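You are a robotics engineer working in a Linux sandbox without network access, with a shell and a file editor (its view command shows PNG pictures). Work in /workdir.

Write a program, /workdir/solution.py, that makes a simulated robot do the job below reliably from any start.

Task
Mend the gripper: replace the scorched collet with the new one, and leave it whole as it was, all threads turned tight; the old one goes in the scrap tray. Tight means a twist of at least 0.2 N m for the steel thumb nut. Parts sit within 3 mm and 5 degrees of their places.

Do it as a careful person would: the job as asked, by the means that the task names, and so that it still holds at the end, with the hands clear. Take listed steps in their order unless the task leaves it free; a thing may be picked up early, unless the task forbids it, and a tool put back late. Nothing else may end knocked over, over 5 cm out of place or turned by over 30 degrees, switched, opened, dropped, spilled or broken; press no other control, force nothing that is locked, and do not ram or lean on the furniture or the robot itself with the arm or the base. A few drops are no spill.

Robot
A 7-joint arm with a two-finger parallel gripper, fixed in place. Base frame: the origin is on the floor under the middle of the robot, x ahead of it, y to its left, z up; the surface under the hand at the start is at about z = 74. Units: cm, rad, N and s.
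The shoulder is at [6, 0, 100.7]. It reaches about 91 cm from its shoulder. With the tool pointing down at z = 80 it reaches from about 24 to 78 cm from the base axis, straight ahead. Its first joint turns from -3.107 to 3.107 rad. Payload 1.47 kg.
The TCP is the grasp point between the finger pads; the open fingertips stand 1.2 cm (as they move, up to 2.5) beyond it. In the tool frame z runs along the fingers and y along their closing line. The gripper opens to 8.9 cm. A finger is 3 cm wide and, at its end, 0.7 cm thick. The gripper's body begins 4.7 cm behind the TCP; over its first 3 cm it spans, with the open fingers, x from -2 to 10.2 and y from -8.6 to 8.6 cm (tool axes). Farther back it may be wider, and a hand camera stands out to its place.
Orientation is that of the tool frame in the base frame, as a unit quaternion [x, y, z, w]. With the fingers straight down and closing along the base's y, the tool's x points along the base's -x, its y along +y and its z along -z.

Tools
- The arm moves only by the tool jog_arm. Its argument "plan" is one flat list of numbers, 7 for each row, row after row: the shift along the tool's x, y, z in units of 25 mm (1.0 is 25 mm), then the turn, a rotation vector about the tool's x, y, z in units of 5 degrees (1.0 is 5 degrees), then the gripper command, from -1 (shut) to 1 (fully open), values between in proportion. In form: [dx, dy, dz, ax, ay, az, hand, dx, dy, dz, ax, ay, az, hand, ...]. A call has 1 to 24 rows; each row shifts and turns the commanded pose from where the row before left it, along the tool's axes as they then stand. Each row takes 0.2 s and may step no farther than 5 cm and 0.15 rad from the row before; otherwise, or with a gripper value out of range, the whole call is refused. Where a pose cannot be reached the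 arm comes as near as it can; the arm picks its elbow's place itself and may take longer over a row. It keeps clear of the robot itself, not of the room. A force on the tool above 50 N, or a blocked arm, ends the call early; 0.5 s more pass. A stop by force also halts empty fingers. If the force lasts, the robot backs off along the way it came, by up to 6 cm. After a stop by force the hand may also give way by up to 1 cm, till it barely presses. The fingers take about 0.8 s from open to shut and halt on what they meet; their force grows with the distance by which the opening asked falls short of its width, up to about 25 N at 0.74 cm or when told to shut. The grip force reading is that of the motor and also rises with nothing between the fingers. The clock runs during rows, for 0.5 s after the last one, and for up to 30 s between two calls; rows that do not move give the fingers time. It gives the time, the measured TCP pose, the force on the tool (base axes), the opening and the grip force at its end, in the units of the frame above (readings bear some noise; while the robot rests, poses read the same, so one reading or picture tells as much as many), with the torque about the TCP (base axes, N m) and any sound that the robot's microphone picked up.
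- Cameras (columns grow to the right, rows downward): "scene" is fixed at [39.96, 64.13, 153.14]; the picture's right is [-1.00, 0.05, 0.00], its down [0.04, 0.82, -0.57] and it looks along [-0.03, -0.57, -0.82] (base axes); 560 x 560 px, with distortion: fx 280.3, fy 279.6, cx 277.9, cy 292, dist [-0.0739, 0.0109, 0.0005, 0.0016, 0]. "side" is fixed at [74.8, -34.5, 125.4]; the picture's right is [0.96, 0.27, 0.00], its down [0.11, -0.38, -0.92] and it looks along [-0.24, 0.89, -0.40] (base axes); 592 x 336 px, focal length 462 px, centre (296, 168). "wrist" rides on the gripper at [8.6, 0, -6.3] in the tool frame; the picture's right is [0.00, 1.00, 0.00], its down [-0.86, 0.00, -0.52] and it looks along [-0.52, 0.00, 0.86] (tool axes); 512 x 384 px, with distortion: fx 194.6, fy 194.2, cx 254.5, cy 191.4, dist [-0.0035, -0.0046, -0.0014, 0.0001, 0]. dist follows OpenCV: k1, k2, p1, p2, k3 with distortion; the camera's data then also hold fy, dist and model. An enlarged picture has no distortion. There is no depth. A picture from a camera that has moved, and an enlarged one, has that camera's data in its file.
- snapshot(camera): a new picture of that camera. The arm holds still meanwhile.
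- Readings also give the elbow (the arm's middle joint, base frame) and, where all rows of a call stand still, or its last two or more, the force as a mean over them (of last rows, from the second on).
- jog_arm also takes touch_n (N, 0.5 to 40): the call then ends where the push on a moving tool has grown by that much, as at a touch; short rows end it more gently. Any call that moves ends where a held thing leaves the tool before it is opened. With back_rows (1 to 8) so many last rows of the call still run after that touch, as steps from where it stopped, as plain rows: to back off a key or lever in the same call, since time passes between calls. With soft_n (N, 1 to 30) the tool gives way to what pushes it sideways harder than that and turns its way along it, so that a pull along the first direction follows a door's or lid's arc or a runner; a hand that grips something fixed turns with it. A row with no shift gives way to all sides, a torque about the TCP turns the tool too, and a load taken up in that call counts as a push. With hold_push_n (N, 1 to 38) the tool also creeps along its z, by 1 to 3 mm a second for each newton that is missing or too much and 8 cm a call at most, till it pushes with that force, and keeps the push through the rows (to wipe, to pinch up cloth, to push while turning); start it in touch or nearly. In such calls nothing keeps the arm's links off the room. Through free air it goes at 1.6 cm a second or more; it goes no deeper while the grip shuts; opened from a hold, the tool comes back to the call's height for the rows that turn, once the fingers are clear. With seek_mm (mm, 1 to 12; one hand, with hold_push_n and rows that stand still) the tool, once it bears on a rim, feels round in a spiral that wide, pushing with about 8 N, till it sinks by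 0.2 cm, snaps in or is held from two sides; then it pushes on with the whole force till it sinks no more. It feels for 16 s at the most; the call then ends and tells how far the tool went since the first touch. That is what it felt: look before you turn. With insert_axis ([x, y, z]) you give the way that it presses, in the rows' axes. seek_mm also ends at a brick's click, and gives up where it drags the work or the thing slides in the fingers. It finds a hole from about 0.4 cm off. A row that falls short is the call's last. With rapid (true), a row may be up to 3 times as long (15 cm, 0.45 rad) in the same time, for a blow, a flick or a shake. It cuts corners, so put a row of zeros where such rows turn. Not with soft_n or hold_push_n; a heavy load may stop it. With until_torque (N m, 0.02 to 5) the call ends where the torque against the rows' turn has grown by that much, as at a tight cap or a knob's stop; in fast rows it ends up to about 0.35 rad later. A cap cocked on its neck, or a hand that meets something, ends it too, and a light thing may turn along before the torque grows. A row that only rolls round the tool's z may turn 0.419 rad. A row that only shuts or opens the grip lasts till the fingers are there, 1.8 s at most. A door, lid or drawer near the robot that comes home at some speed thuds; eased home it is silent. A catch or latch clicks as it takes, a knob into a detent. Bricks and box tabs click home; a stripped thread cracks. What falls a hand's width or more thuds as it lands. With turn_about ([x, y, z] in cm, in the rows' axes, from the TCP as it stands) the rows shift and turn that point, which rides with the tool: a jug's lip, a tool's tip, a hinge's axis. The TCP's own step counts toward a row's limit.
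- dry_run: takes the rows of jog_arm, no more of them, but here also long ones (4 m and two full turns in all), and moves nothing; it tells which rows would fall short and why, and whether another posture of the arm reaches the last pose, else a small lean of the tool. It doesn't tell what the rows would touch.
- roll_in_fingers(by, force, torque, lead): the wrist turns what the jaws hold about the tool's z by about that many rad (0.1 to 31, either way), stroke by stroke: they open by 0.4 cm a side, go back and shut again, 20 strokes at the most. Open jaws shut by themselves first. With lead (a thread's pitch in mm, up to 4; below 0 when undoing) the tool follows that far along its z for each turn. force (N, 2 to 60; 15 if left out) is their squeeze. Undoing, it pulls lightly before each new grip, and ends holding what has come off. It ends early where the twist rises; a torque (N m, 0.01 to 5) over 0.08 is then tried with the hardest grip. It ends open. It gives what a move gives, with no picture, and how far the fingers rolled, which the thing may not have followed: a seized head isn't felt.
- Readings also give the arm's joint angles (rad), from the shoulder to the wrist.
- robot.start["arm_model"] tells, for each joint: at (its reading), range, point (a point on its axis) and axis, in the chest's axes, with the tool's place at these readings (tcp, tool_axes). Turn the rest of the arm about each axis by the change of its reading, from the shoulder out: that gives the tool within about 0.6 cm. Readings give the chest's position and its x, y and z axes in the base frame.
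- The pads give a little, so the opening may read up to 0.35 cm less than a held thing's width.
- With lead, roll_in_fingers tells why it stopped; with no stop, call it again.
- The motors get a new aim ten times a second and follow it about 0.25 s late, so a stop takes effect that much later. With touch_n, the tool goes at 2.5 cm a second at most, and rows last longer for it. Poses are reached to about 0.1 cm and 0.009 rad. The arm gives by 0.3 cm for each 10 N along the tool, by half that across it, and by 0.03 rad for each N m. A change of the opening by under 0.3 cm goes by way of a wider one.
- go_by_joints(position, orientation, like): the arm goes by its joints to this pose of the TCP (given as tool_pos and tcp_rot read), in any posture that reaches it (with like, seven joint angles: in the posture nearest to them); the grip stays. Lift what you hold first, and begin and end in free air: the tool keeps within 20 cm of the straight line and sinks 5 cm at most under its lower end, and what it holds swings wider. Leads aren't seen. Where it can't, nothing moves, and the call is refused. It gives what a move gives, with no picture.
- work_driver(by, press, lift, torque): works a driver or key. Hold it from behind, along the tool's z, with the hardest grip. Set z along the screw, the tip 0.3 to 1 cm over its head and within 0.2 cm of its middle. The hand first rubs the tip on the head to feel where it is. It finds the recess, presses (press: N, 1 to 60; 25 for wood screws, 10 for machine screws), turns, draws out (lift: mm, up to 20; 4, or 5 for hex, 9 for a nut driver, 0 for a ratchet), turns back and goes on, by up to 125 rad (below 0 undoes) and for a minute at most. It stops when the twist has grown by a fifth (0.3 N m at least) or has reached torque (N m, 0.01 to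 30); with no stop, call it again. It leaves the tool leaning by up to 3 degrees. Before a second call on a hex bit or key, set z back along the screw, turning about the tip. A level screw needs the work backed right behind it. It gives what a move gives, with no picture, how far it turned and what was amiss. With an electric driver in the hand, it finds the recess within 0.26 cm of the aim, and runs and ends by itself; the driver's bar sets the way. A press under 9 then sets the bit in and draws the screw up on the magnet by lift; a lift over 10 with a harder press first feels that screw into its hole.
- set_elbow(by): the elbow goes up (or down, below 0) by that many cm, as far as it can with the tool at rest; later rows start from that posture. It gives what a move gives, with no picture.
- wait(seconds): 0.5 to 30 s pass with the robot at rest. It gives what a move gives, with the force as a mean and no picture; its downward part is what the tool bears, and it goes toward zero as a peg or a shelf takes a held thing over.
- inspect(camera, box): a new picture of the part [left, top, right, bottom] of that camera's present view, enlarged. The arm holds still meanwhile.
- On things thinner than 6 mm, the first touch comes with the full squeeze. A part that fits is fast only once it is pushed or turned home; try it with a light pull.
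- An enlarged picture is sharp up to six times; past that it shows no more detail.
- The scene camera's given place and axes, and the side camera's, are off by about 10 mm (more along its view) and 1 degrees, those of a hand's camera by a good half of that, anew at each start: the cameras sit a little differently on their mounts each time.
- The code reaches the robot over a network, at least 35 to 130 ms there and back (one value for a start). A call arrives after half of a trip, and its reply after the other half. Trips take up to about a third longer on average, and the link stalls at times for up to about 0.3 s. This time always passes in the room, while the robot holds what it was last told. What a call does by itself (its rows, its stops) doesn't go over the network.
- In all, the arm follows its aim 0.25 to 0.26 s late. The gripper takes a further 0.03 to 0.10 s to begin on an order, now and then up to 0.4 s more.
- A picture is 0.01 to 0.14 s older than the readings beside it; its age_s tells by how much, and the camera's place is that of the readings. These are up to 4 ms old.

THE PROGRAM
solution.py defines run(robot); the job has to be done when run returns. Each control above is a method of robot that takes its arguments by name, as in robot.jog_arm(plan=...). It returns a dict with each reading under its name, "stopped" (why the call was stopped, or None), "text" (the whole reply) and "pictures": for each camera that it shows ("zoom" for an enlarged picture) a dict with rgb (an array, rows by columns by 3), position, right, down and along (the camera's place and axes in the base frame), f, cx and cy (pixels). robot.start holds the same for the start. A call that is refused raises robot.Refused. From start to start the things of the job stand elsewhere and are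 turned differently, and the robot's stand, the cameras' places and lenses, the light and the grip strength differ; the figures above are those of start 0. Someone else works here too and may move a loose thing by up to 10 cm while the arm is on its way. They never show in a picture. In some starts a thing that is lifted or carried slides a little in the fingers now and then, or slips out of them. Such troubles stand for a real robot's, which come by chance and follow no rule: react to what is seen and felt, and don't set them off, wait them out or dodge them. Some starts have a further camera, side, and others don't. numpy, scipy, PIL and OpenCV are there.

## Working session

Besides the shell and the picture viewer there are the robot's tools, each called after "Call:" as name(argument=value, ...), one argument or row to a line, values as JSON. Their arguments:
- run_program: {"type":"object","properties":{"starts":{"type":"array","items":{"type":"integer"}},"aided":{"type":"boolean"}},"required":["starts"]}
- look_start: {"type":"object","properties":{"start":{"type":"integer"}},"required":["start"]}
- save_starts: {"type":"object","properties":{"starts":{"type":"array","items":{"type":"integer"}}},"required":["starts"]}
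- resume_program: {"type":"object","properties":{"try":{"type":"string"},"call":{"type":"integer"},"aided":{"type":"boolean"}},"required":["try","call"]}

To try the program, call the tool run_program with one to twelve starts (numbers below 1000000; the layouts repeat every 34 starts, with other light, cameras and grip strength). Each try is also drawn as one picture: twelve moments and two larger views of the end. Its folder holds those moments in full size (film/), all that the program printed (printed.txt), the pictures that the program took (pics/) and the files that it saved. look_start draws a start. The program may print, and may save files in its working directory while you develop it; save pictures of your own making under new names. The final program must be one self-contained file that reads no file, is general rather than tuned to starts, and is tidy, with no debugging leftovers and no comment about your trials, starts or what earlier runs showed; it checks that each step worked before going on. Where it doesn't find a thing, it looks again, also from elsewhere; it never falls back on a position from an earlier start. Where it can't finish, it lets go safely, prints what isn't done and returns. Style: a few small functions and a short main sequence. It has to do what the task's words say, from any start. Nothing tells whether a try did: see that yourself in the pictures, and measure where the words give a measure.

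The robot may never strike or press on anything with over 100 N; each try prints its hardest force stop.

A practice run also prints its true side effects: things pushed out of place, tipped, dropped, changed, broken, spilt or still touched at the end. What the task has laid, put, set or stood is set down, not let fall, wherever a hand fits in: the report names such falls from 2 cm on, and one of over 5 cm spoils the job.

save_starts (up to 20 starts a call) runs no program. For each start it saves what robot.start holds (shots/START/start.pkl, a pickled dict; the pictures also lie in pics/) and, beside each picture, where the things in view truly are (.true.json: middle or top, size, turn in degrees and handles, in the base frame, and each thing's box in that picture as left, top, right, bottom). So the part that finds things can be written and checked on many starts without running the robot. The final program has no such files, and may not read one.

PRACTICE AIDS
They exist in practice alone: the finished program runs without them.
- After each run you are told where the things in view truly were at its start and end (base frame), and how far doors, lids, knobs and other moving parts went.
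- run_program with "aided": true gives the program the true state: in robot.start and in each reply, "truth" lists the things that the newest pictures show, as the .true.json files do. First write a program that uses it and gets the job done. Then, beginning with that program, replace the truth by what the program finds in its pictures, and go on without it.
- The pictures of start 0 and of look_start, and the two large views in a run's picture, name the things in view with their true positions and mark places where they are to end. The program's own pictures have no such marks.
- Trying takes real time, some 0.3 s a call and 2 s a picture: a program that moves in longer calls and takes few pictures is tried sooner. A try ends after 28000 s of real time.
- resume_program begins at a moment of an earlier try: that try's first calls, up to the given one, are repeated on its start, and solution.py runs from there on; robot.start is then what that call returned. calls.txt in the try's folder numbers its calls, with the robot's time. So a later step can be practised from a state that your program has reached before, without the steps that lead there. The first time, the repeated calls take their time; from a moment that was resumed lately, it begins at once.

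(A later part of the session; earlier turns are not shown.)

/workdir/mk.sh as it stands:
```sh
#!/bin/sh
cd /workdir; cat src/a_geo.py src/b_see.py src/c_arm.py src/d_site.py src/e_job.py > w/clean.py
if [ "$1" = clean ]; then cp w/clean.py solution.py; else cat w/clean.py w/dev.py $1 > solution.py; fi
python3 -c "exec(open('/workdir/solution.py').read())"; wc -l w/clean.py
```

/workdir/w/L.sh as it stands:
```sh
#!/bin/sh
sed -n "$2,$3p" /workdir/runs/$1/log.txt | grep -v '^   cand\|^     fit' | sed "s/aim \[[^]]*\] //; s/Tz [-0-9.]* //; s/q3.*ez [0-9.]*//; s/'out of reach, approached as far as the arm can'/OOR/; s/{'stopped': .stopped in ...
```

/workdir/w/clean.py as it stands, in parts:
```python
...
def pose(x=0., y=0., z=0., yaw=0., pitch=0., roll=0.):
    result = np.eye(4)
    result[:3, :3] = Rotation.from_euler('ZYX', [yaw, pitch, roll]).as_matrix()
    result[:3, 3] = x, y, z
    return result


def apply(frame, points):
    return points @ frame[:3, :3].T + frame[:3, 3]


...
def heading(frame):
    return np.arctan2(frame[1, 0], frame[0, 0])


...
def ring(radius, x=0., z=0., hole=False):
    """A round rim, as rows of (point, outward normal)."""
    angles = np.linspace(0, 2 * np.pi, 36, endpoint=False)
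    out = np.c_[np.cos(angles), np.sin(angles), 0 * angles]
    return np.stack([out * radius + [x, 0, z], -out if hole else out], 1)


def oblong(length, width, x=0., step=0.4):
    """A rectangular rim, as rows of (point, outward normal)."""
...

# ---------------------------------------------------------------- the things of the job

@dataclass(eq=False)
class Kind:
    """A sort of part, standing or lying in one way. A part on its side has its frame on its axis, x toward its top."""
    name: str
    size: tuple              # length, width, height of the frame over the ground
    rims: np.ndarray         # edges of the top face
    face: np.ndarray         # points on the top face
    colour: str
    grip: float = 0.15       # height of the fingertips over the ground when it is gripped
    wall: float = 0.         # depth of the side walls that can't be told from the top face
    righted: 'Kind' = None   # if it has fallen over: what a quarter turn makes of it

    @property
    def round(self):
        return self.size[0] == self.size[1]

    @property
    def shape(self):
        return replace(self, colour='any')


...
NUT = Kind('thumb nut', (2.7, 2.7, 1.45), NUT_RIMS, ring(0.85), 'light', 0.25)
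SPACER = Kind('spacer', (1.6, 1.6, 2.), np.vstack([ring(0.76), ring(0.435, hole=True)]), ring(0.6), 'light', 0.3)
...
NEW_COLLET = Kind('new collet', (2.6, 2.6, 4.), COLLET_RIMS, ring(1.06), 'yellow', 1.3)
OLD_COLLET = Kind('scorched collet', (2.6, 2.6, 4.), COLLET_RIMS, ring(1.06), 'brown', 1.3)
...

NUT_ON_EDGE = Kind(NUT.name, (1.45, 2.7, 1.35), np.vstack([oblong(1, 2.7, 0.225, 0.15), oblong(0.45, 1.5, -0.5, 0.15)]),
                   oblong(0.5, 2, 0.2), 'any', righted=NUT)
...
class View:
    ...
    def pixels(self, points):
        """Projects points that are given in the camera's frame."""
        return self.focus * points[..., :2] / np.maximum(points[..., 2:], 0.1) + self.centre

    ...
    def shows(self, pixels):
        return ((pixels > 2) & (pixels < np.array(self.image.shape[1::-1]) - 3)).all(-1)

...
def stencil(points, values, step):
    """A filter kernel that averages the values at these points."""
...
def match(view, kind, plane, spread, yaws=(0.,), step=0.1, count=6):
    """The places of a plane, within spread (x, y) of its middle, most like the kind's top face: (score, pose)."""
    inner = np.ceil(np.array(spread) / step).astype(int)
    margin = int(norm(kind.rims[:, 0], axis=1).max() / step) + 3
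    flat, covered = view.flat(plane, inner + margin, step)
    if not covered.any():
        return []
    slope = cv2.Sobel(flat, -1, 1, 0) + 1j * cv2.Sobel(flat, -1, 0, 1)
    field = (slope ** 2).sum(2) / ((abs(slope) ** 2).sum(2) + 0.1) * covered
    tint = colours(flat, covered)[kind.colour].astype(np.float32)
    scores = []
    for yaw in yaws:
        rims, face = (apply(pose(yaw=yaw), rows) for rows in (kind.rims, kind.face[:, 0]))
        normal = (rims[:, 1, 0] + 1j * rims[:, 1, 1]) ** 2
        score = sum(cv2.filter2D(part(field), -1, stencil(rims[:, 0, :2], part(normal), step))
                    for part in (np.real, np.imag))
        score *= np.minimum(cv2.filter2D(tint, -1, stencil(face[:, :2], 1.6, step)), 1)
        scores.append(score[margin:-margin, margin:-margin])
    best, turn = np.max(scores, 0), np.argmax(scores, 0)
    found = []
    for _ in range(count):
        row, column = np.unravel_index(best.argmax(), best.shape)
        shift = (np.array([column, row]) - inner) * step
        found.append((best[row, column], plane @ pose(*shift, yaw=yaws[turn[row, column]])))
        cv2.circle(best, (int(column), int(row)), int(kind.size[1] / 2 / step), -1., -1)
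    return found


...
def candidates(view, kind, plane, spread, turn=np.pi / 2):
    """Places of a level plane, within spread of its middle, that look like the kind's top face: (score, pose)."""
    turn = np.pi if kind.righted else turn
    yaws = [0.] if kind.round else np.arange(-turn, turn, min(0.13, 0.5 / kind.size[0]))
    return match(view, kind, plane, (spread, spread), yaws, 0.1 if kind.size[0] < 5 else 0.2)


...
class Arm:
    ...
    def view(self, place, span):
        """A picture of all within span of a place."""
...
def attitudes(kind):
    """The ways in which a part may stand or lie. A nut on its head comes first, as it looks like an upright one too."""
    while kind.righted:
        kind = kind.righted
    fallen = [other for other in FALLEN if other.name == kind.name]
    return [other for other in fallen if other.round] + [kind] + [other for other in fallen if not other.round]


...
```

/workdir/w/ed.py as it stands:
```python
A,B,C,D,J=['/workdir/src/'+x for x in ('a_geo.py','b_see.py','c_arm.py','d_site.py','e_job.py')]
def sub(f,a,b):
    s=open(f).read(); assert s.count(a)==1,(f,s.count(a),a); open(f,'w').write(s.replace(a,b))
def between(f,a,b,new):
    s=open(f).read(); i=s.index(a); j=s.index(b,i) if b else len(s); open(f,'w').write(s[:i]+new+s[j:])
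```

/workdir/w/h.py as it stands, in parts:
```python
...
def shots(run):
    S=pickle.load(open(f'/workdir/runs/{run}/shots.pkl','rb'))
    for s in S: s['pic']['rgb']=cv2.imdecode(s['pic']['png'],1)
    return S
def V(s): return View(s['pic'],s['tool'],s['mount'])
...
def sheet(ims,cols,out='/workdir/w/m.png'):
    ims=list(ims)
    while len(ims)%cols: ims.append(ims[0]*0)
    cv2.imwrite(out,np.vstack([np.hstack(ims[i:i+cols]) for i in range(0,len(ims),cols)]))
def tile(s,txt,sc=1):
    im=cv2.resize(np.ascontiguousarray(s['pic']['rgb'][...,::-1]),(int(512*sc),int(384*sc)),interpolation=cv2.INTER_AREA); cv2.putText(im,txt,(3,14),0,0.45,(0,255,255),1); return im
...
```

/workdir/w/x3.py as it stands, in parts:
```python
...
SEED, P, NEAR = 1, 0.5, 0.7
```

```bash
cd /workdir && cat > w/e1.py <<'E'
exec(open('/workdir/w/h.py').read())
ims=[]
for run,rng in (('023_start5',range(19,25)),('023_start32',range(51,57)),('023_start6',range(24,30))):
    S=shots(run)
    for i in rng: ims.append(tile(S[i],f"{run} {i} {S[i]['tag']}",0.6))
sheet(ims,6)
E
python3 w/e1.py; grep -n "INJECT" runs/023_start5/log.txt; awk '/INJECT/{f=1} f' runs/023_start5/log.txt | grep -v '^     \.' | head -30 | cut -c1-260
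```

```text
159:INJECT thumb nut local [ 8.95 -4.03 14.36]
INJECT thumb nut local [ 8.95 -4.03 14.36]
  HAUL RAISED Missed('the fingers are empty')
 SET_DOWN RAISED Missed('the fingers are empty')
RECOVER 243.9 thumb nut
   feel 90.0 0.5 -> True z 90.12 (0.0s)
   shot 19 [137, 59, 366, 230]
   candidates thumb nut [ 60.51 -18.78  85.24][-156.5    0.     0. ] 0.2 0.1 -> ['0.00 [ 60.29 -18.77  85.24]', '-1.00 [ 60.62 -18.52  85.24]', '-1.00 [ 60.62 -18.52  85.24]'] (0.0s)
     fit   <lambda>   -> [-0.095, 0.026, -0.001, 0.0, 0.0, 0.0] 0.56 (0.0s)
     fit   <lambda>   -> [0.02, 0.034, -0.0, 0.0, 0.0, 0.0] 0.30 (0.0s)
  recognise thumb nut [ 60.51 -18.78  85.24][-156.5    0.     0. ] 0.2 0.33 -> None truth [([60.5, -1.2, 84.5], -90.0, 0), ([40.0, -26.8, 75.4], -63.0, 90)] (0.0s)
  at_home thumb nut 0.33 -> False (0.1s)
 FIND 252.7 thumb nut
   shot 20 [181, 109, 323, 216]
   candidates thumb nut INVERTED [ 56.53 -18.97  76.44][90.  0.  0.] 2.0 0.1 -> ['0.36 [ 56.33 -20.67  76.44]', '0.05 [ 58.53 -19.37  76.44]', '0.00 [ 55.83 -16.97  76.44]'] (0.0s)
     fit   <lambda>   -> [-0.046, 0.01, 0.001, 0.0, 0.0, 0.0] 0.48 (0.0s)
     fit   <lambda>   -> [0.037, -0.066, -0.0, 0.0, 0.0, 0.0] 0.45 (0.0s)
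  recognise thumb nut INVERTED [ 56.53 -18.97  76.44][90.  0.  0.] -> None truth [([60.5, -1.2, 84.5], -90.0, 0), ([40.0, -26.8, 75.4], -63.0, 90)] (0.0s)
   candidates thumb nut [ 56.53 -18.97  76.44][90.  0.  0.] 2.0 0.1 -> ['0.11 [ 56.23 -20.37  76.44]', '0.05 [ 58.23 -19.77  76.44]', '0.03 [ 58.23 -17.87  76.44]'] (0.0s)
     fit   <lambda>   -> [-0.058, -0.124, -0.0, 0.0, 0.0, 0.0] 0.61 (0.0s)
     fit   <lambda>   -> [0.056, 0.095, -0.001, 0.0, 0.0, 0.0] 0.45 (0.0s)
  recognise thumb nut [ 56.53 -18.97  76.44][90.  0.  0.] -> None truth [([60.5, -1.2, 84.5], -90.0, 0), ([40.0, -26.8, 75.4], -63.0, 90)] (0.0s)
   candidates thumb nut LYING [ 56.53 -18.97  76.34][90.  0.  0.] 2.0 0.1 -> ['0.52 [ 58.53 -17.87  76.34]', '0.50 [ 58.53 -19.27  76.34]', '0.42 [ 55.73 -18.27  76.34]'] (0.5s)
     fit   <lambda>   -> [0.016, -0.057, 0.002, 0.007, 0.0, 0.0] 0.68 (0.0s)
     fit   <lambda>   -> [0.019, -0.05, 0.002, 0.013, 0.0, 0.0] 0.64 (0.0s)
  recognise thumb nut LYING [ 56.53 -18.97  76.34][90.  0.  0.] -> None truth [([60.5, -1.2, 84.5], -90.0, 0), ([40.0, -26.8, 75.4], -63.0, 90)] (0.5s)
   shot 21 [65, 24, 438, 303]
   candidates thumb nut INVERTED [ 56.53 -18.97  75.44][90.  0.  0.] 14 -> ['0.57 [ 56.63 -20.77  75.44]', '0.46 [ 57.73 -10.77  75.44]', '0.42 [ 64.93 -19.27  75.44]'] (0.1s)
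   candidates thumb nut INVERTED [ 56.53 -18.97  75.81][90.  0.  0.] 14 -> ['0.58 [ 56.53 -20.77  75.81]', '0.46 [ 57.73 -10.97  75.81]', '0.38 [ 64.23 -19.27  75.81]'] (0.1s)
   candidates thumb nut INVERTED [ 56.53 -18.97  76.44][90.  0.  0.] 14 -> ['0.53 [ 56.53 -20.67  76.44]', '0.44 [ 57.53 -10.97  76.44]', '0.38 [ 64.33 -19.37  76.44]'] (0.1s)
   candidates thumb nut INVERTED [ 56.53 -18.97  81.24][90.  0.  0.] 14 -> ['0.39 [ 56.73 -12.47  81.24]', '0.31 [ 61.83 -19.17  81.24]', '0.29 [ 56.83 -11.17  81.24]'] (0.1s)
```

View /workdir/w/m.png

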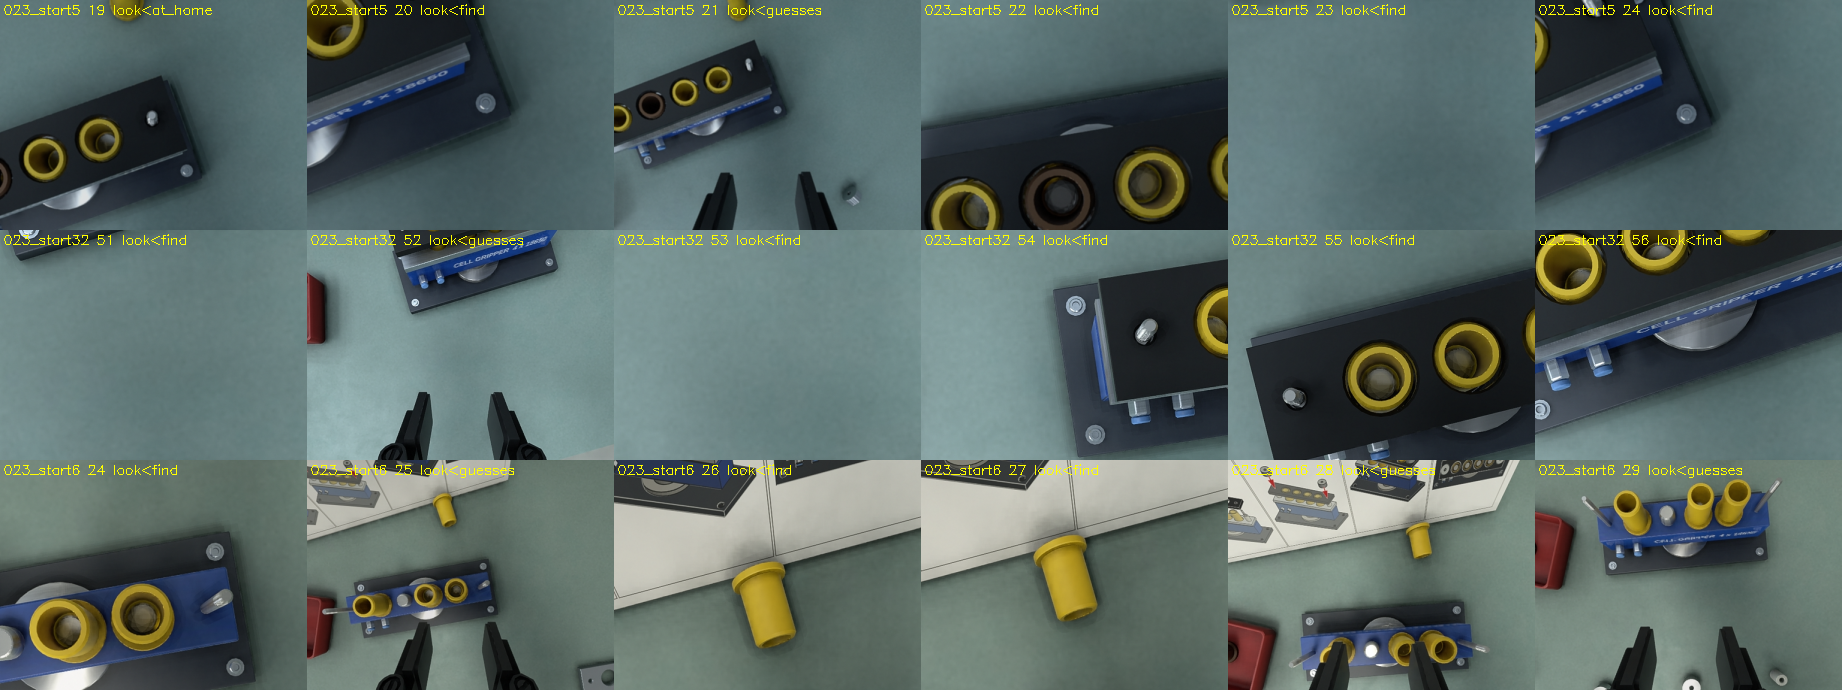

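```bash
cd /workdir && cat > w/e2.py <<'E'
exec(open('/workdir/w/h.py').read())
ims=[]
for run,c in (('023_start5',(40.0,-26.8,75.35)),('023_start32',(42.3,12.3,75.35))):
    S=shots(run)
    for i,s in enumerate(S):
        if i<(19 if run.endswith('5') else 51): continue
        v=V(s); p=apply(inv(v.camera),np.array([c])); px=v.pixels(p)[0]
        if v.shows(px[None])[0] and len(ims)<24:
            r=v.focus/p[0,2]*3
            im=cv2.getRectSubPix(np.ascontiguousarray(s['pic']['rgb'][...,::-1]),(int(2*r),int(2*r)),tuple(map(float,px)))
            im=cv2.resize(im,(240,240),interpolation=cv2.INTER_CUBIC)
            sc=[max([x[0] for x in candidates(v,k,pose(*c[:2],74+k.size[2]),0.8)[:1]]) for k in attitudes(NUT)]
            cv2.putText(im,f"{i} {s['tag'][5:]} "+' '.join('%.2f'%x for x in sc),(3,14),0,0.45,(0,255,255),1); ims.append(im)
sheet(ims,6)
E
python3 w/e2.py
```

```text
(no output)
```

View /workdir/w/m.png

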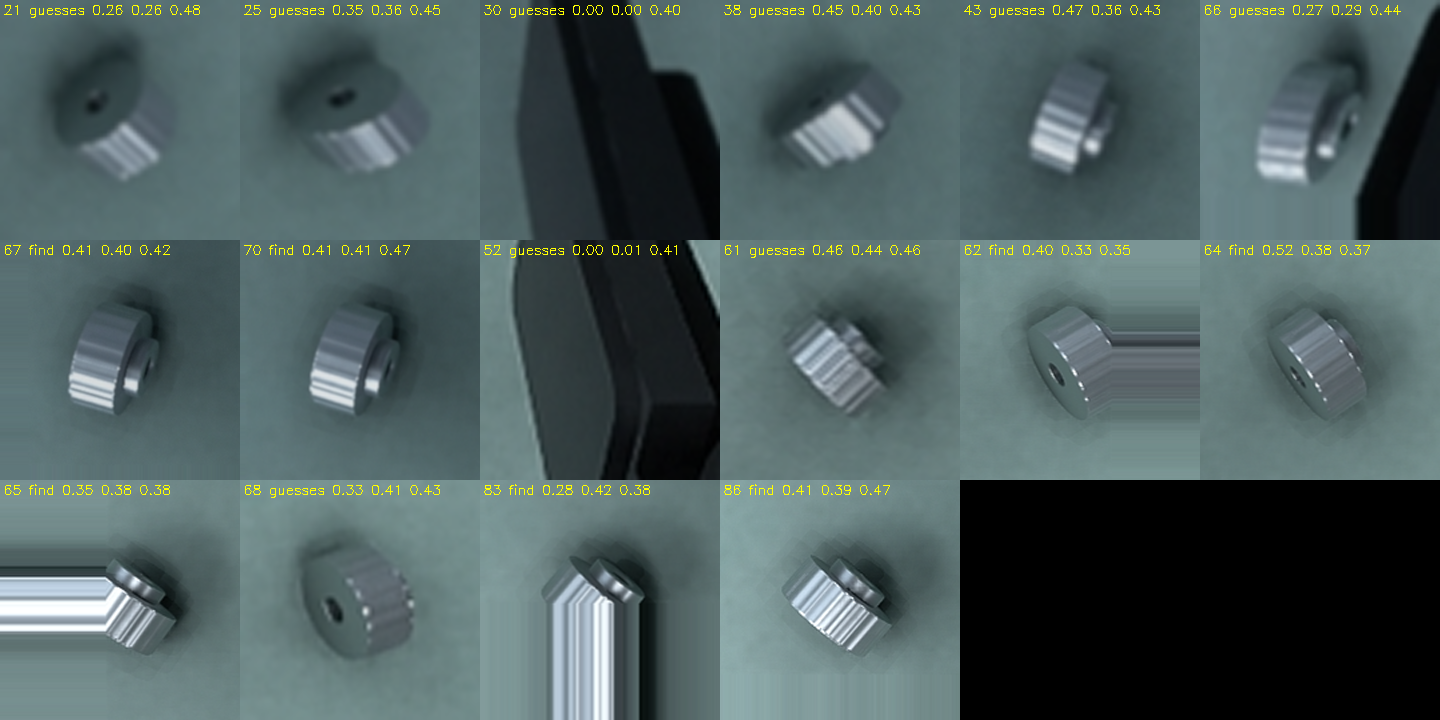

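```bash
cd /workdir && cp -r src src_023 && cat > w/p1.py <<'E'
exec(open('/workdir/w/ed.py').read())
sub(A,'''# ---------------------------------------------------------------- the things of the job
''','''def barrel(length, width, x=0.):
    """The edges of a cylinder on its side, as they are seen from above."""
    rims = oblong(length, width, x, 0.15)
    rims[:, 0, 2] = np.sqrt(np.maximum(width ** 2 / 4 - rims[:, 0, 1] ** 2, 0))
    return rims


# ---------------------------------------------------------------- the things of the job
''')
between(A,"NUT_ON_EDGE = ",None,'''KNURL = np.array([[(x, 1.35 * np.sin(angle), 1.35 * np.cos(angle)), (0, 1, 0)]
                  for x, angle in product((0, 0.25, 0.5), np.linspace(-0.8, 0.8, 12))])
NUT_ON_EDGE = Kind(NUT.name, (1.45, 2.7, 1.35), np.vstack([barrel(1, 2.7, 0.225), barrel(0.45, 1.45, -0.5), KNURL]),
                   KNURL, 'light', righted=NUT)
FALLEN = [NUT_ON_EDGE,
          Kind(NUT.name, NUT.size, np.vstack([ring(1.32, z=-0.45), ring(0.72)]), ring(0.55), 'light', righted=NUT_ON_EDGE),
          Kind(SPACER.name, (2., 1.6, 0.8), barrel(2, 1.6), oblong(1.4, 1), 'light', righted=SPACER),
          *(Kind(kind.name, (4., 2.6, 1.45), np.vstack([barrel(3.6, 2.6, 0.2), barrel(0.4, 3.3, -1.8)]),
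                 oblong(3, 1.6), kind.colour, righted=kind) for kind in (NEW_COLLET, OLD_COLLET))]
''')
sub(B,'''    scores = []
    for yaw in yaws:
        rims, face = (apply(pose(yaw=yaw), rows) for rows in (kind.rims, kind.face[:, 0]))
''','''    eye, scores = (inv(plane) @ view.camera)[:3, 3], []
    for yaw in yaws:
        rims, face = (apply(pose(yaw=yaw), rows) for rows in (kind.rims, kind.face))
        for rows in (rims, face):
            rows[:, 0] -= rows[:, 0, 2:] * eye / eye[2]
''')
sub(B,"stencil(face[:, :2], 1.6, step)","stencil(face[:, 0, :2], 1.6, step)")
E
python3 w/p1.py; ./mk.sh; python3 w/e2.py
```

```text
1000 w/clean.py
```

View /workdir/w/m.png

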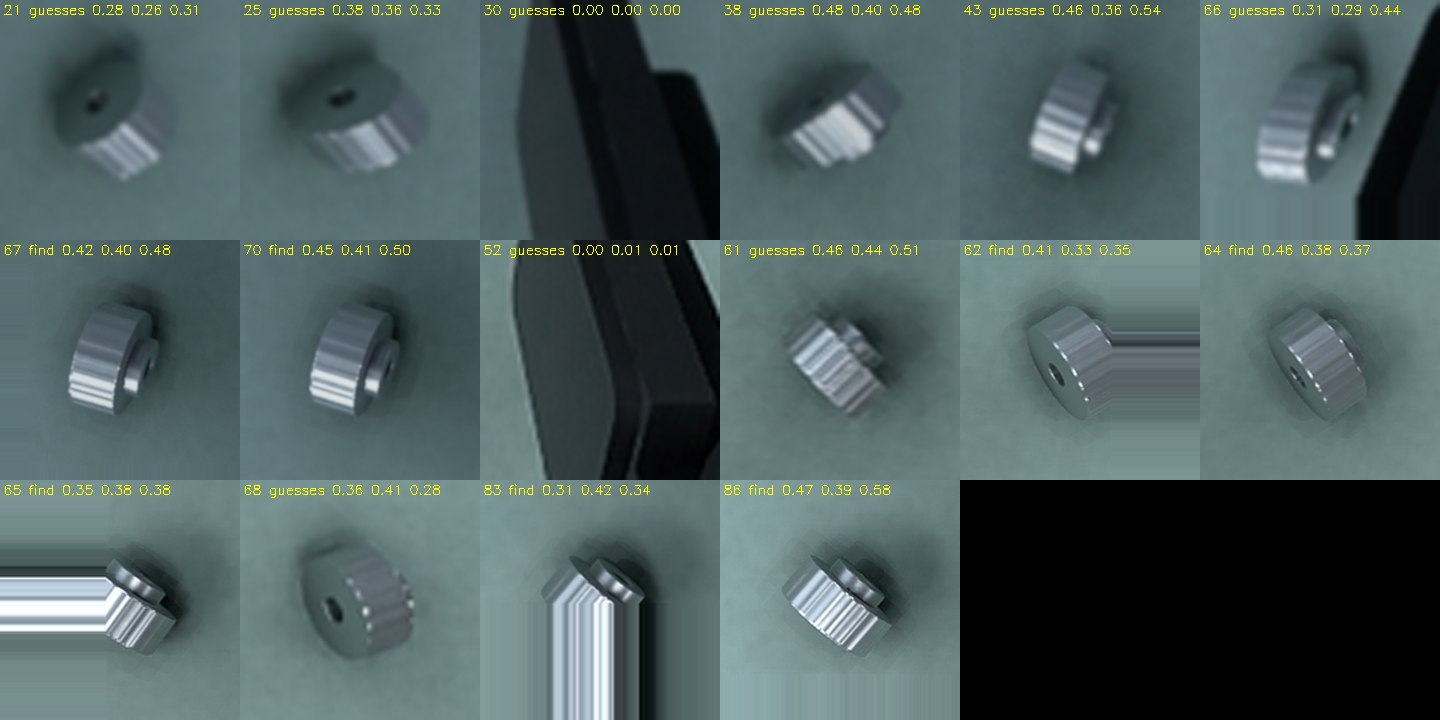

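```bash
cd /workdir && cat > w/e3.py <<'E'
exec(open('/workdir/w/h.py').read())
ims=[]
for run,c,idx in (('023_start5',(40.0,-26.8,75.35),(43,67,70)),('023_start32',(42.3,12.3,75.35),(61,64,86))):
    S=shots(run)
    for i in idx:
        s=S[i]; v=V(s); k=NUT_ON_EDGE
        sc,pl=candidates(v,k,pose(*c),0.8)[0]
        p=apply(inv(v.camera),np.array([c])); px=v.pixels(p)[0]; r=v.focus/p[0,2]*2.2
        n=int(2*r); im=cv2.getRectSubPix(np.ascontiguousarray(s['pic']['rgb'][...,::-1]),(n,n),tuple(map(float,px)))
        im=cv2.resize(im,(480,480),interpolation=cv2.INTER_CUBIC)
        for q in v.pixels(apply(inv(v.camera)@pl,k.rims[:,0])): cv2.circle(im,tuple(((q-px)*480/n+240).astype(int).tolist()),2,(0,0,255),-1)
        cv2.putText(im,f"{i} {sc:.2f} {pl[:2,3]} {np.degrees(heading(pl)):.0f}",(3,14),0,0.45,(0,255,255),1); ims.append(im)
sheet(ims,3)
E
python3 w/e3.py
```

```text
(no output)
```

View /workdir/w/m.png

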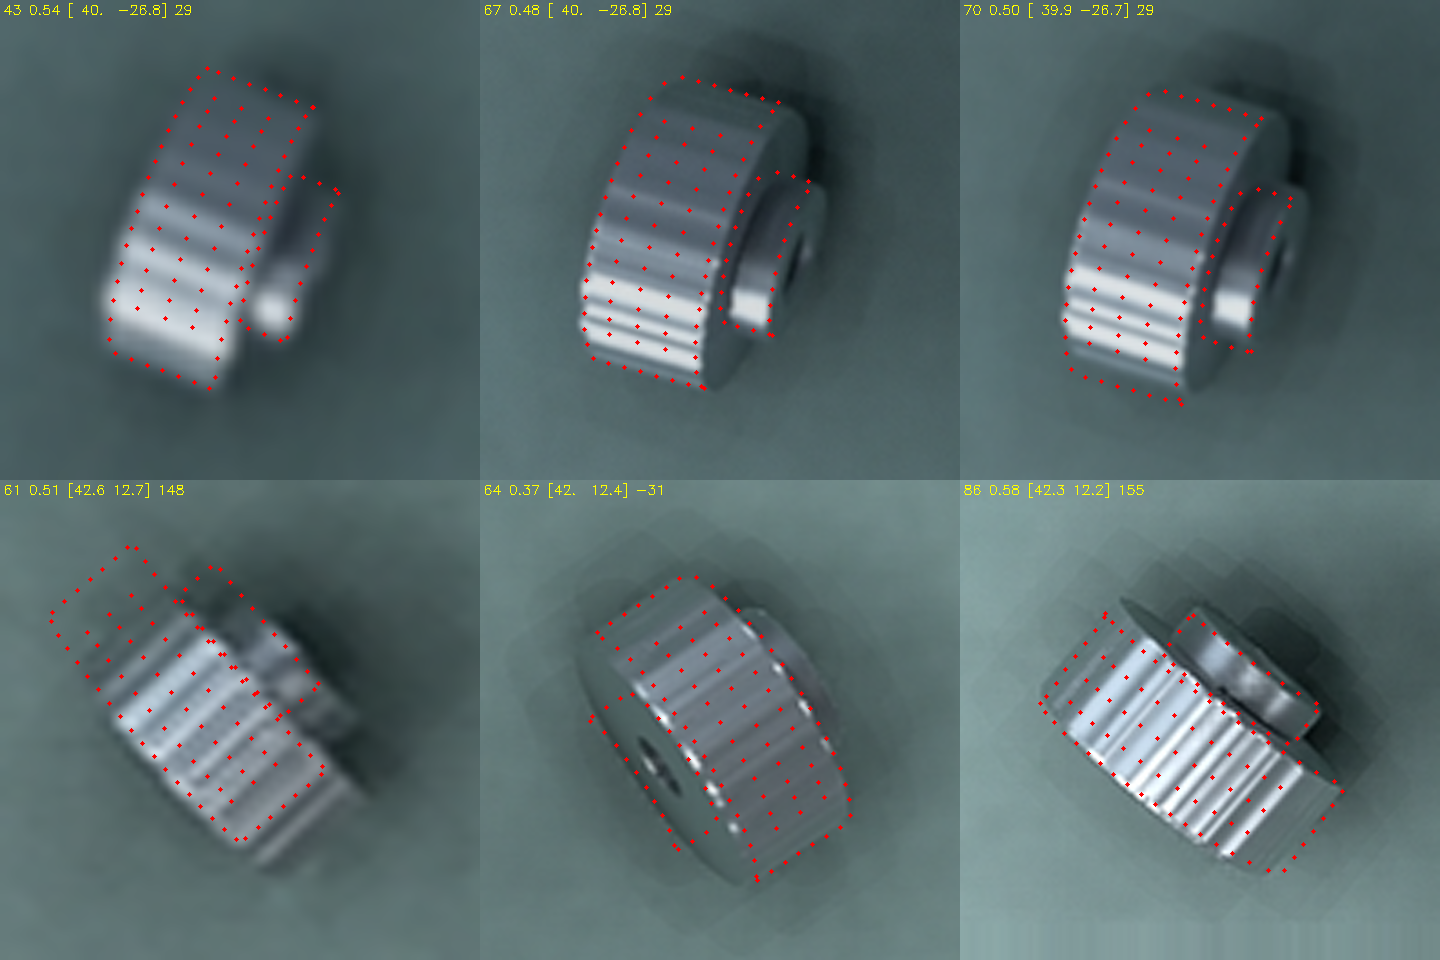

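```bash
cd /workdir && cat > w/p2.py <<'E'
exec(open('/workdir/w/ed.py').read())
sub(A,"""                   KNURL, 'light', righted=NUT)""","""                   ring(2.3, z=-1.35), 'bench', righted=NUT, faint=0.62)""")
sub(A,"""what a quarter turn makes of it
""","""what a quarter turn makes of it
    faint: float = 1.        # the share of its edges that show, if it mirrors the bench
""")
sub(A,"# points on the top face","# points that show its colour")
sub(B,"best, turn = np.max(scores, 0), np.argmax(scores, 0)","best, turn = np.max(scores, 0) / kind.faint, np.argmax(scores, 0)")
E
python3 w/p2.py; ./mk.sh; cat > w/e4.py <<'E'
exec(open('/workdir/w/h.py').read())
from multiprocessing import Pool
def f(a):
    run,i,s=a; v=V(s); k=NUT_ON_EDGE
    c=candidates(v,k,pose(*s['place'][:2,3],75.35),14 if 'guesses' in s['tag'] else 2)
    out=[]
    for sc,p in c:
        if sc<0.55: continue
        near=min([(norm(np.array(t['centre'][:2])-p[:2,3]),t['name'],t['tilt']) for t in s['truth'] if 'centre' in t] or [(99,'',0)])
        out.append('%.2f %s %.1f %s %s'%(sc,p[:2,3],*near))
    return run,i,s['tag'],out
J=[]
for run in ('023_start5','023_start32','023_start7','023_start27'):
    J+=[(run,i,s) for i,s in enumerate(shots(run)) if 'guesses' in s['tag'] or 'find' in s['tag']]
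with Pool(4) as P:
    for r in P.imap(f,J):
        if r[3]: print(*r)
E
nproc; time python3 w/e4.py | cut -c1-260
```

```text
1001 w/clean.py
2
023_start5 17 look<find ['0.56 [ 74.01 -20.28] 0.5 new collet 0']
023_start5 21 look<guesses ['0.59 [ 44.93 -20.97] 7.6 steel thumb nut 90']
023_start5 25 look<guesses ['0.67 [45.71 -1.28] 14.8 steel thumb nut 0']
023_start5 30 look<guesses ['0.62 [ 49.01 -17.08] 11.6 collet 0']
023_start5 37 look<find ['0.60 [ 79.61 -34.18] 14.5 new collet 0']
023_start5 38 look<guesses ['0.62 [36.51 -2.18] 24.0 steel thumb nut 0']
023_start5 43 look<guesses ['0.83 [ 40.01 -26.68] 0.1 steel thumb nut 90', '0.65 [ 35.11 -16.08] 11.8 steel thumb nut 90']
023_start5 48 look<guesses ['0.59 [43.31 13.12] 11.1 scrap tray 0']
023_start5 50 look<guesses ['0.67 [ 51.62 -33.98] 13.7 steel thumb nut 90']
023_start5 59 look<find ['0.62 [ 79.61 -34.18] 14.5 new collet 0']
023_start5 62 look<guesses ['0.63 [33.31 13.62] 20.7 scrap tray 0']
023_start5 66 look<guesses ['0.64 [ 38.22 -33.88] 7.3 steel thumb nut 90']
023_start5 71 look<guesses ['0.62 [42.2  27.02] 15.5 scrap tray 0']
023_start5 74 look<guesses ['0.60 [58.6  28.32] 12.6 scrap tray 0']
023_start32 23 look<find ['0.55 [79.98 16.26] 0.4 new collet 0']
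023_start32 25 look<find ['0.57 [58.86  8.71] 0.4 new collet 0']
023_start32 34 look<guesses ['0.60 [43.24 28.17] 6.4 white spacer 180']
023_start32 35 look<find ['0.57 [47.23 33.2 ] 0.5 white spacer 180']
023_start32 52 look<guesses ['0.65 [40.51 25.23] 13.1 steel thumb nut 90']
023_start32 58 look<guesses ['0.58 [49.54 25.81] 12.3 white spacer 180']
023_start32 61 look<guesses ['0.75 [41.61 12.31] 0.7 steel thumb nut 90', '0.62 [38.51 16.01] 5.3 steel thumb nut 90']
023_start32 66 look<guesses ['0.60 [36.72 35.45] 11.5 steel thumb nut 0']
023_start32 68 look<guesses ['0.63 [25.9  24.65] 20.0 steel thumb nut 0']
023_start32 82 look<guesses ['0.57 [52.32  5.86] 11.9 steel thumb nut 90']
023_start32 87 look<guesses ['0.69 [25.21 45.29] 4.3 steel thumb nut 0', '0.59 [35.41 39.39] 7.8 steel thumb nut 0']
023_start32 90 look<guesses ['0.61 [14.38 33.09] 18.7 steel thumb nut 0', '0.55 [25.18 27.59] 17.2 steel thumb nut 0']
023_start32 104 look<guesses ['0.58 [71.36  4.52] 20.6 collet 0']
023_start32 109 look<guesses ['0.63 [66.54 -5.08] 29.8 steel thumb nut 90']
023_start7 19 look<find ['0.58 [ 57.62 -37.28] 0.3 new collet 0']
023_start7 22 look<guesses ['0.65 [ 40.17 -37.51] 11.6 steel thumb nut 0', '0.60 [ 47.97 -28.51] 9.4 steel thumb nut 0']
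023_start7 25 look<find ['0.55 [ 50.08 -28.95] 0.5 white spacer 0']
023_start7 28 look<guesses ['0.64 [49.63 -9.73] 11.9 collet 0']
023_start7 33 look<guesses ['0.65 [ 48.41 -11.38] 11.8 black stripper plate 0']
023_start7 37 look<guesses ['0.66 [45.8   4.22] 5.1 white spacer 0']
023_start7 38 look<guesses ['0.62 [ 33.71 -33.98] 0.4 white spacer 0']
023_start7 43 look<find ['0.55 [39.22 15.2 ] 0.5 scorched collet 0']
023_start7 46 look<find ['0.56 [ 57.71 -37.03] 0.4 new collet 0']
023_start7 55 look<find ['0.55 [42.35  0.33] 0.7 white spacer 0']
023_start7 64 look<guesses ['0.61 [ 47.52 -14.03] 9.7 steel thumb nut 180']
023_start7 67 look<guesses ['0.73 [ 48.38 -31.8 ] 12.5 white spacer 0', '0.64 [ 38.18 -41.6 ] 14.8 steel thumb nut 180']
023_start27 22 look<guesses ['0.58 [ 46.   -37.33] 1.3 new collet 0']
real	2m33.696s
user	4m39.646s
sys	0m16.055s
```

```bash
cd /workdir && ls src && for r in 33 24 27 1; do echo == $r; n=$(grep -n "in the way" runs/023_start$r/log.txt | head -1 | cut -d: -f1); w/L.sh 023_start$r $((n-12)) $((n)) 230; grep "reserve" runs/023_start$r/log.txt | head -0; grep "^ calibrate" runs/023_start$r/log.txt | cut -c1-150; done
```

```text
a_geo.py
b_see.py
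c_arm.py
d_site.py
e_job.py
== 33
  recognise thumb nut INVERTED [56.48 15.74 75.47][-45.   0.   0.] -> [56.41 15.65 75.48][-45.   0.   0.] ERR [ 0.01 -0.05  0.05] yaw -96.0 tilt 180 (0.0s)
 TAKE 277.8 thumb nut INVERTED
  roomiest  thumb nut INVERTED -> [56.41 15.65 77.06][17.2 25.8 -0. ] polar [ 0.3  52.79 77.06  0.    0.45 -0.  ] reach 8.2 (0.0s)
     . 279.1 [48.88 13.3  90.9 ][ 17.5 -30.9   0.2] F [0.1, 0.2, -0.5] w 4.89 0.0  
     . 281.7 [56.35 15.66 89.76][17.4 26.1 -0.2] F [-0.2, -0.7, 0.1] w 4.89 0.1  
     . 286.3 [56.55 15.63 80.64][17.5 24.4  0. ] F [-2.3, -0.6, 6.6] w 4.89 0.0  
   settle [56.41 15.65 80.51][17.2 25.8 -0. ] 0.08 -> off [ 0.14 -0.02  0.13] (0.0s)
     . 287.5 [56.62 15.66 80.41][17.5 23.1  0.1] F [0.5, -0.9, 0.9] w 4.89 0.0  TOUCH 3
     . 288.8 [56.67 15.64 80.31][17.7 22.7  0. ] F [-0.5, -0.3, 1.7] w 4.89 0.1  TOUCH 3
     . 290.0 [56.71 15.57 80.25][17.9 22.6  0.2] F [-1.3, -1.7, 2.1] w 4.89 0.1  TOUCH 3
   feel 77.0649616528765 0.3 -> False z 80.25 (0.0s)
 TAKE RAISED Missed('something is in the way at the thumb nut')
 calibrate [64.05 29.02 83.8 ][-47.3   0.    0. ] -> [63.99 28.64 83.82][-45.   0.   0.] truth [([64.0, 28.6, 83.4], -45.0, 0)] (3.1s)
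== 24
   shot 21 [198, 117, 328, 214]
  recognise thumb nut INVERTED [40.07 31.44 75.52][135.   0.   0.] -> [40.12 31.37 75.53][135.   0.   0.] ERR [ 0.02 -0.03  0.1 ] yaw -65.0 tilt 180 (0.0s)
 TAKE 407.7 thumb nut INVERTED
  roomiest  thumb nut INVERTED -> [40.12 31.37 77.11][42.6 25.8 -0. ] polar [ 0.74 46.34 77.11  0.    0.45 -0.  ] reach 14.6 (0.0s)
     . 409.1 [34.15 25.98 91.09][ 42.8 -31.    0. ] F [-0.3, 0.0, -0.5] w 4.81 0.0  
     . 411.7 [40.21 31.27 90.06][42.8 25.6 -0. ] F [0.5, -0.5, 0.3] w 4.87 0.1  
     . 416.4 [40.17 31.36 80.62][43.  24.3  0.1] F [-3.0, -1.5, 4.4] w 4.85 0.0  
   settle [40.12 31.37 80.56][42.6 25.8 -0. ] 0.08 -> off [ 0.05 -0.01  0.06] (0.0s)
     . 417.4 [40.15 31.35 80.58][43.3 24.1  0.3] F [-2.8, 0.3, 2.2] w 4.86 0.1  TOUCH 2
   feel 77.11129688318091 0.3 -> False z 80.58 (0.0s)
 TAKE RAISED Missed('something is in the way at the thumb nut')
 calibrate [56.92 34.51 83.8 ][-45.4   0.    0. ] -> [56.92 35.71 83.87][-45.   0.   0.] truth [([56.9, 35.7, 83.4], -45.0, 0)] (2.7s)
== 27
  recognise thumb nut [ 55.9  -28.93  76.49][-90.   0.   0.] -> [ 55.89 -28.98  76.49][-90.   0.   0.] ERR [-0.01  0.02  0.07] yaw -61.0 tilt 0 (0.0s)
 TAKE 297.7 thumb nut
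  roomiest  thumb nut -> [ 55.89 -28.98  77.77][-156.2    0.    -0. ] polar [-0.53 57.7  77.77 -2.2   0.   -0.  ] reach 14.8 (0.2s)
     . 299.0 [ 49.03 -24.91  91.03][-29.7 -30.7  -0.3] F [0.4, -0.4, -0.1] w 4.05 0.1  
     . 303.6 [ 55.96 -28.88  90.02][-155.9   -0.1   -0.1] F [0.9, -0.2, 0.0] w 4.05 0.0  
     . 308.6 [ 56.01 -28.9   79.88][-156.    -0.1   -0.1] F [-0.2, -2.5, 1.3] w 4.11 0.3  
     . 309.5 [ 55.96 -28.88  79.89][-156.    -0.1   -0.1] F [0.6, -2.8, 0.9] w 4.11 1.1  
     . 310.6 [ 55.93 -28.98  79.83][-156.5   -0.1   -0.1] F [-0.2, -0.7, 0.6] w 4.08 0.1  
   settle [ 55.89 -28.98  79.82][-156.2    0.    -0. ] 0.08 -> off [ 0.04 -0.    0.01] (0.0s)
     . 312.1 [ 55.9  -28.91  79.18][-156.5    0.     0. ] F [-0.2, 0.2, 1.0] w 4.08 0.1  TOUCH 4
     . 313.3 [ 55.93 -28.91  79.17][-156.3    0.4    0.5] F [0.0, -0.9, 1.2] w 4.08 0.9  TOUCH 3
   feel 77.77385841559749 0.3 -> False z 79.17 (0.0s)
 TAKE RAISED Missed('something is in the way at the thumb nut')
 calibrate [ 59.97 -20.45  83.8 ][-89.   0.   0.] -> [ 60.5  -19.98  83.84][-90.   0.   0.] truth [([60.5, -20.0, 83.4], -90.0, 0)] (3.1s)
== 1
  recognise spacer LYING [ 53.45 -25.33  74.8 ][-91.2   0.    0. ] -> [ 53.41 -25.3   74.8 ][90.8  0.   0. ] ERR [0.01 0.   0.1 ] yaw -179.0 tilt 90 (0.4s)
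 TAKE 518.6 spacer LYING
  roomiest  spacer LYING -> [ 53.43 -26.39  77.05][-89.2  25.8  -0. ] polar [-0.51 54.27 77.05 -1.05  0.45 -0.  ] reach 11.9 (0.0s)
     . 520.3 [ 46.35 -21.53  90.99][-28.3 -30.8   0.2] F [0.4, -0.1, 0.7] w 3.8 0.0  
     . 523.6 [ 53.43 -26.51  90.06][-89.2  25.9  -0.1] F [-1.2, 0.5, 0.2] w 3.8 0.1  
     . 528.6 [ 53.5  -26.39  79.68][-89.1  25.9  -0. ] F [0.6, -0.3, -1.5] w 3.8 0.0  
     . 529.6 [ 53.48 -26.27  79.76][-89.1  25.9  -0. ] F [-0.1, 0.5, -0.4] w 3.8 0.2  
     . 530.5 [ 53.4  -26.41  79.89][-89.1  25.9  -0. ] F [-0.1, 0.6, -0.6] w 3.8 0.0  
   settle [ 53.43 -26.39  79.85][-89.2  25.8  -0. ] 0.08 -> off [-0.03 -0.02  0.04] (0.0s)
     . 533.2 [ 53.47 -26.44  77.82][-88.9  25.7   0.3] F [0.2, 1.3, 1.3] w 3.8 0.2  TOUCH 10
     . 534.4 [ 53.48 -26.46  77.81][-88.6  25.8   0.7] F [0.4, 0.5, 0.0] w 3.8 0.3  TOUCH 3
   feel 77.04955036838918 0.3 -> False z 77.81 (0.0s)
 TAKE RAISED Missed('something is in the way at the spacer')
 calibrate [ 60.07 -14.8   83.8 ][-91.2   0.    0. ] -> [ 60.5  -14.97  83.8 ][-90.   0.   0.] truth [([60.5, -15.0, 83.4], -90.0, 0)] (3.2s)
```

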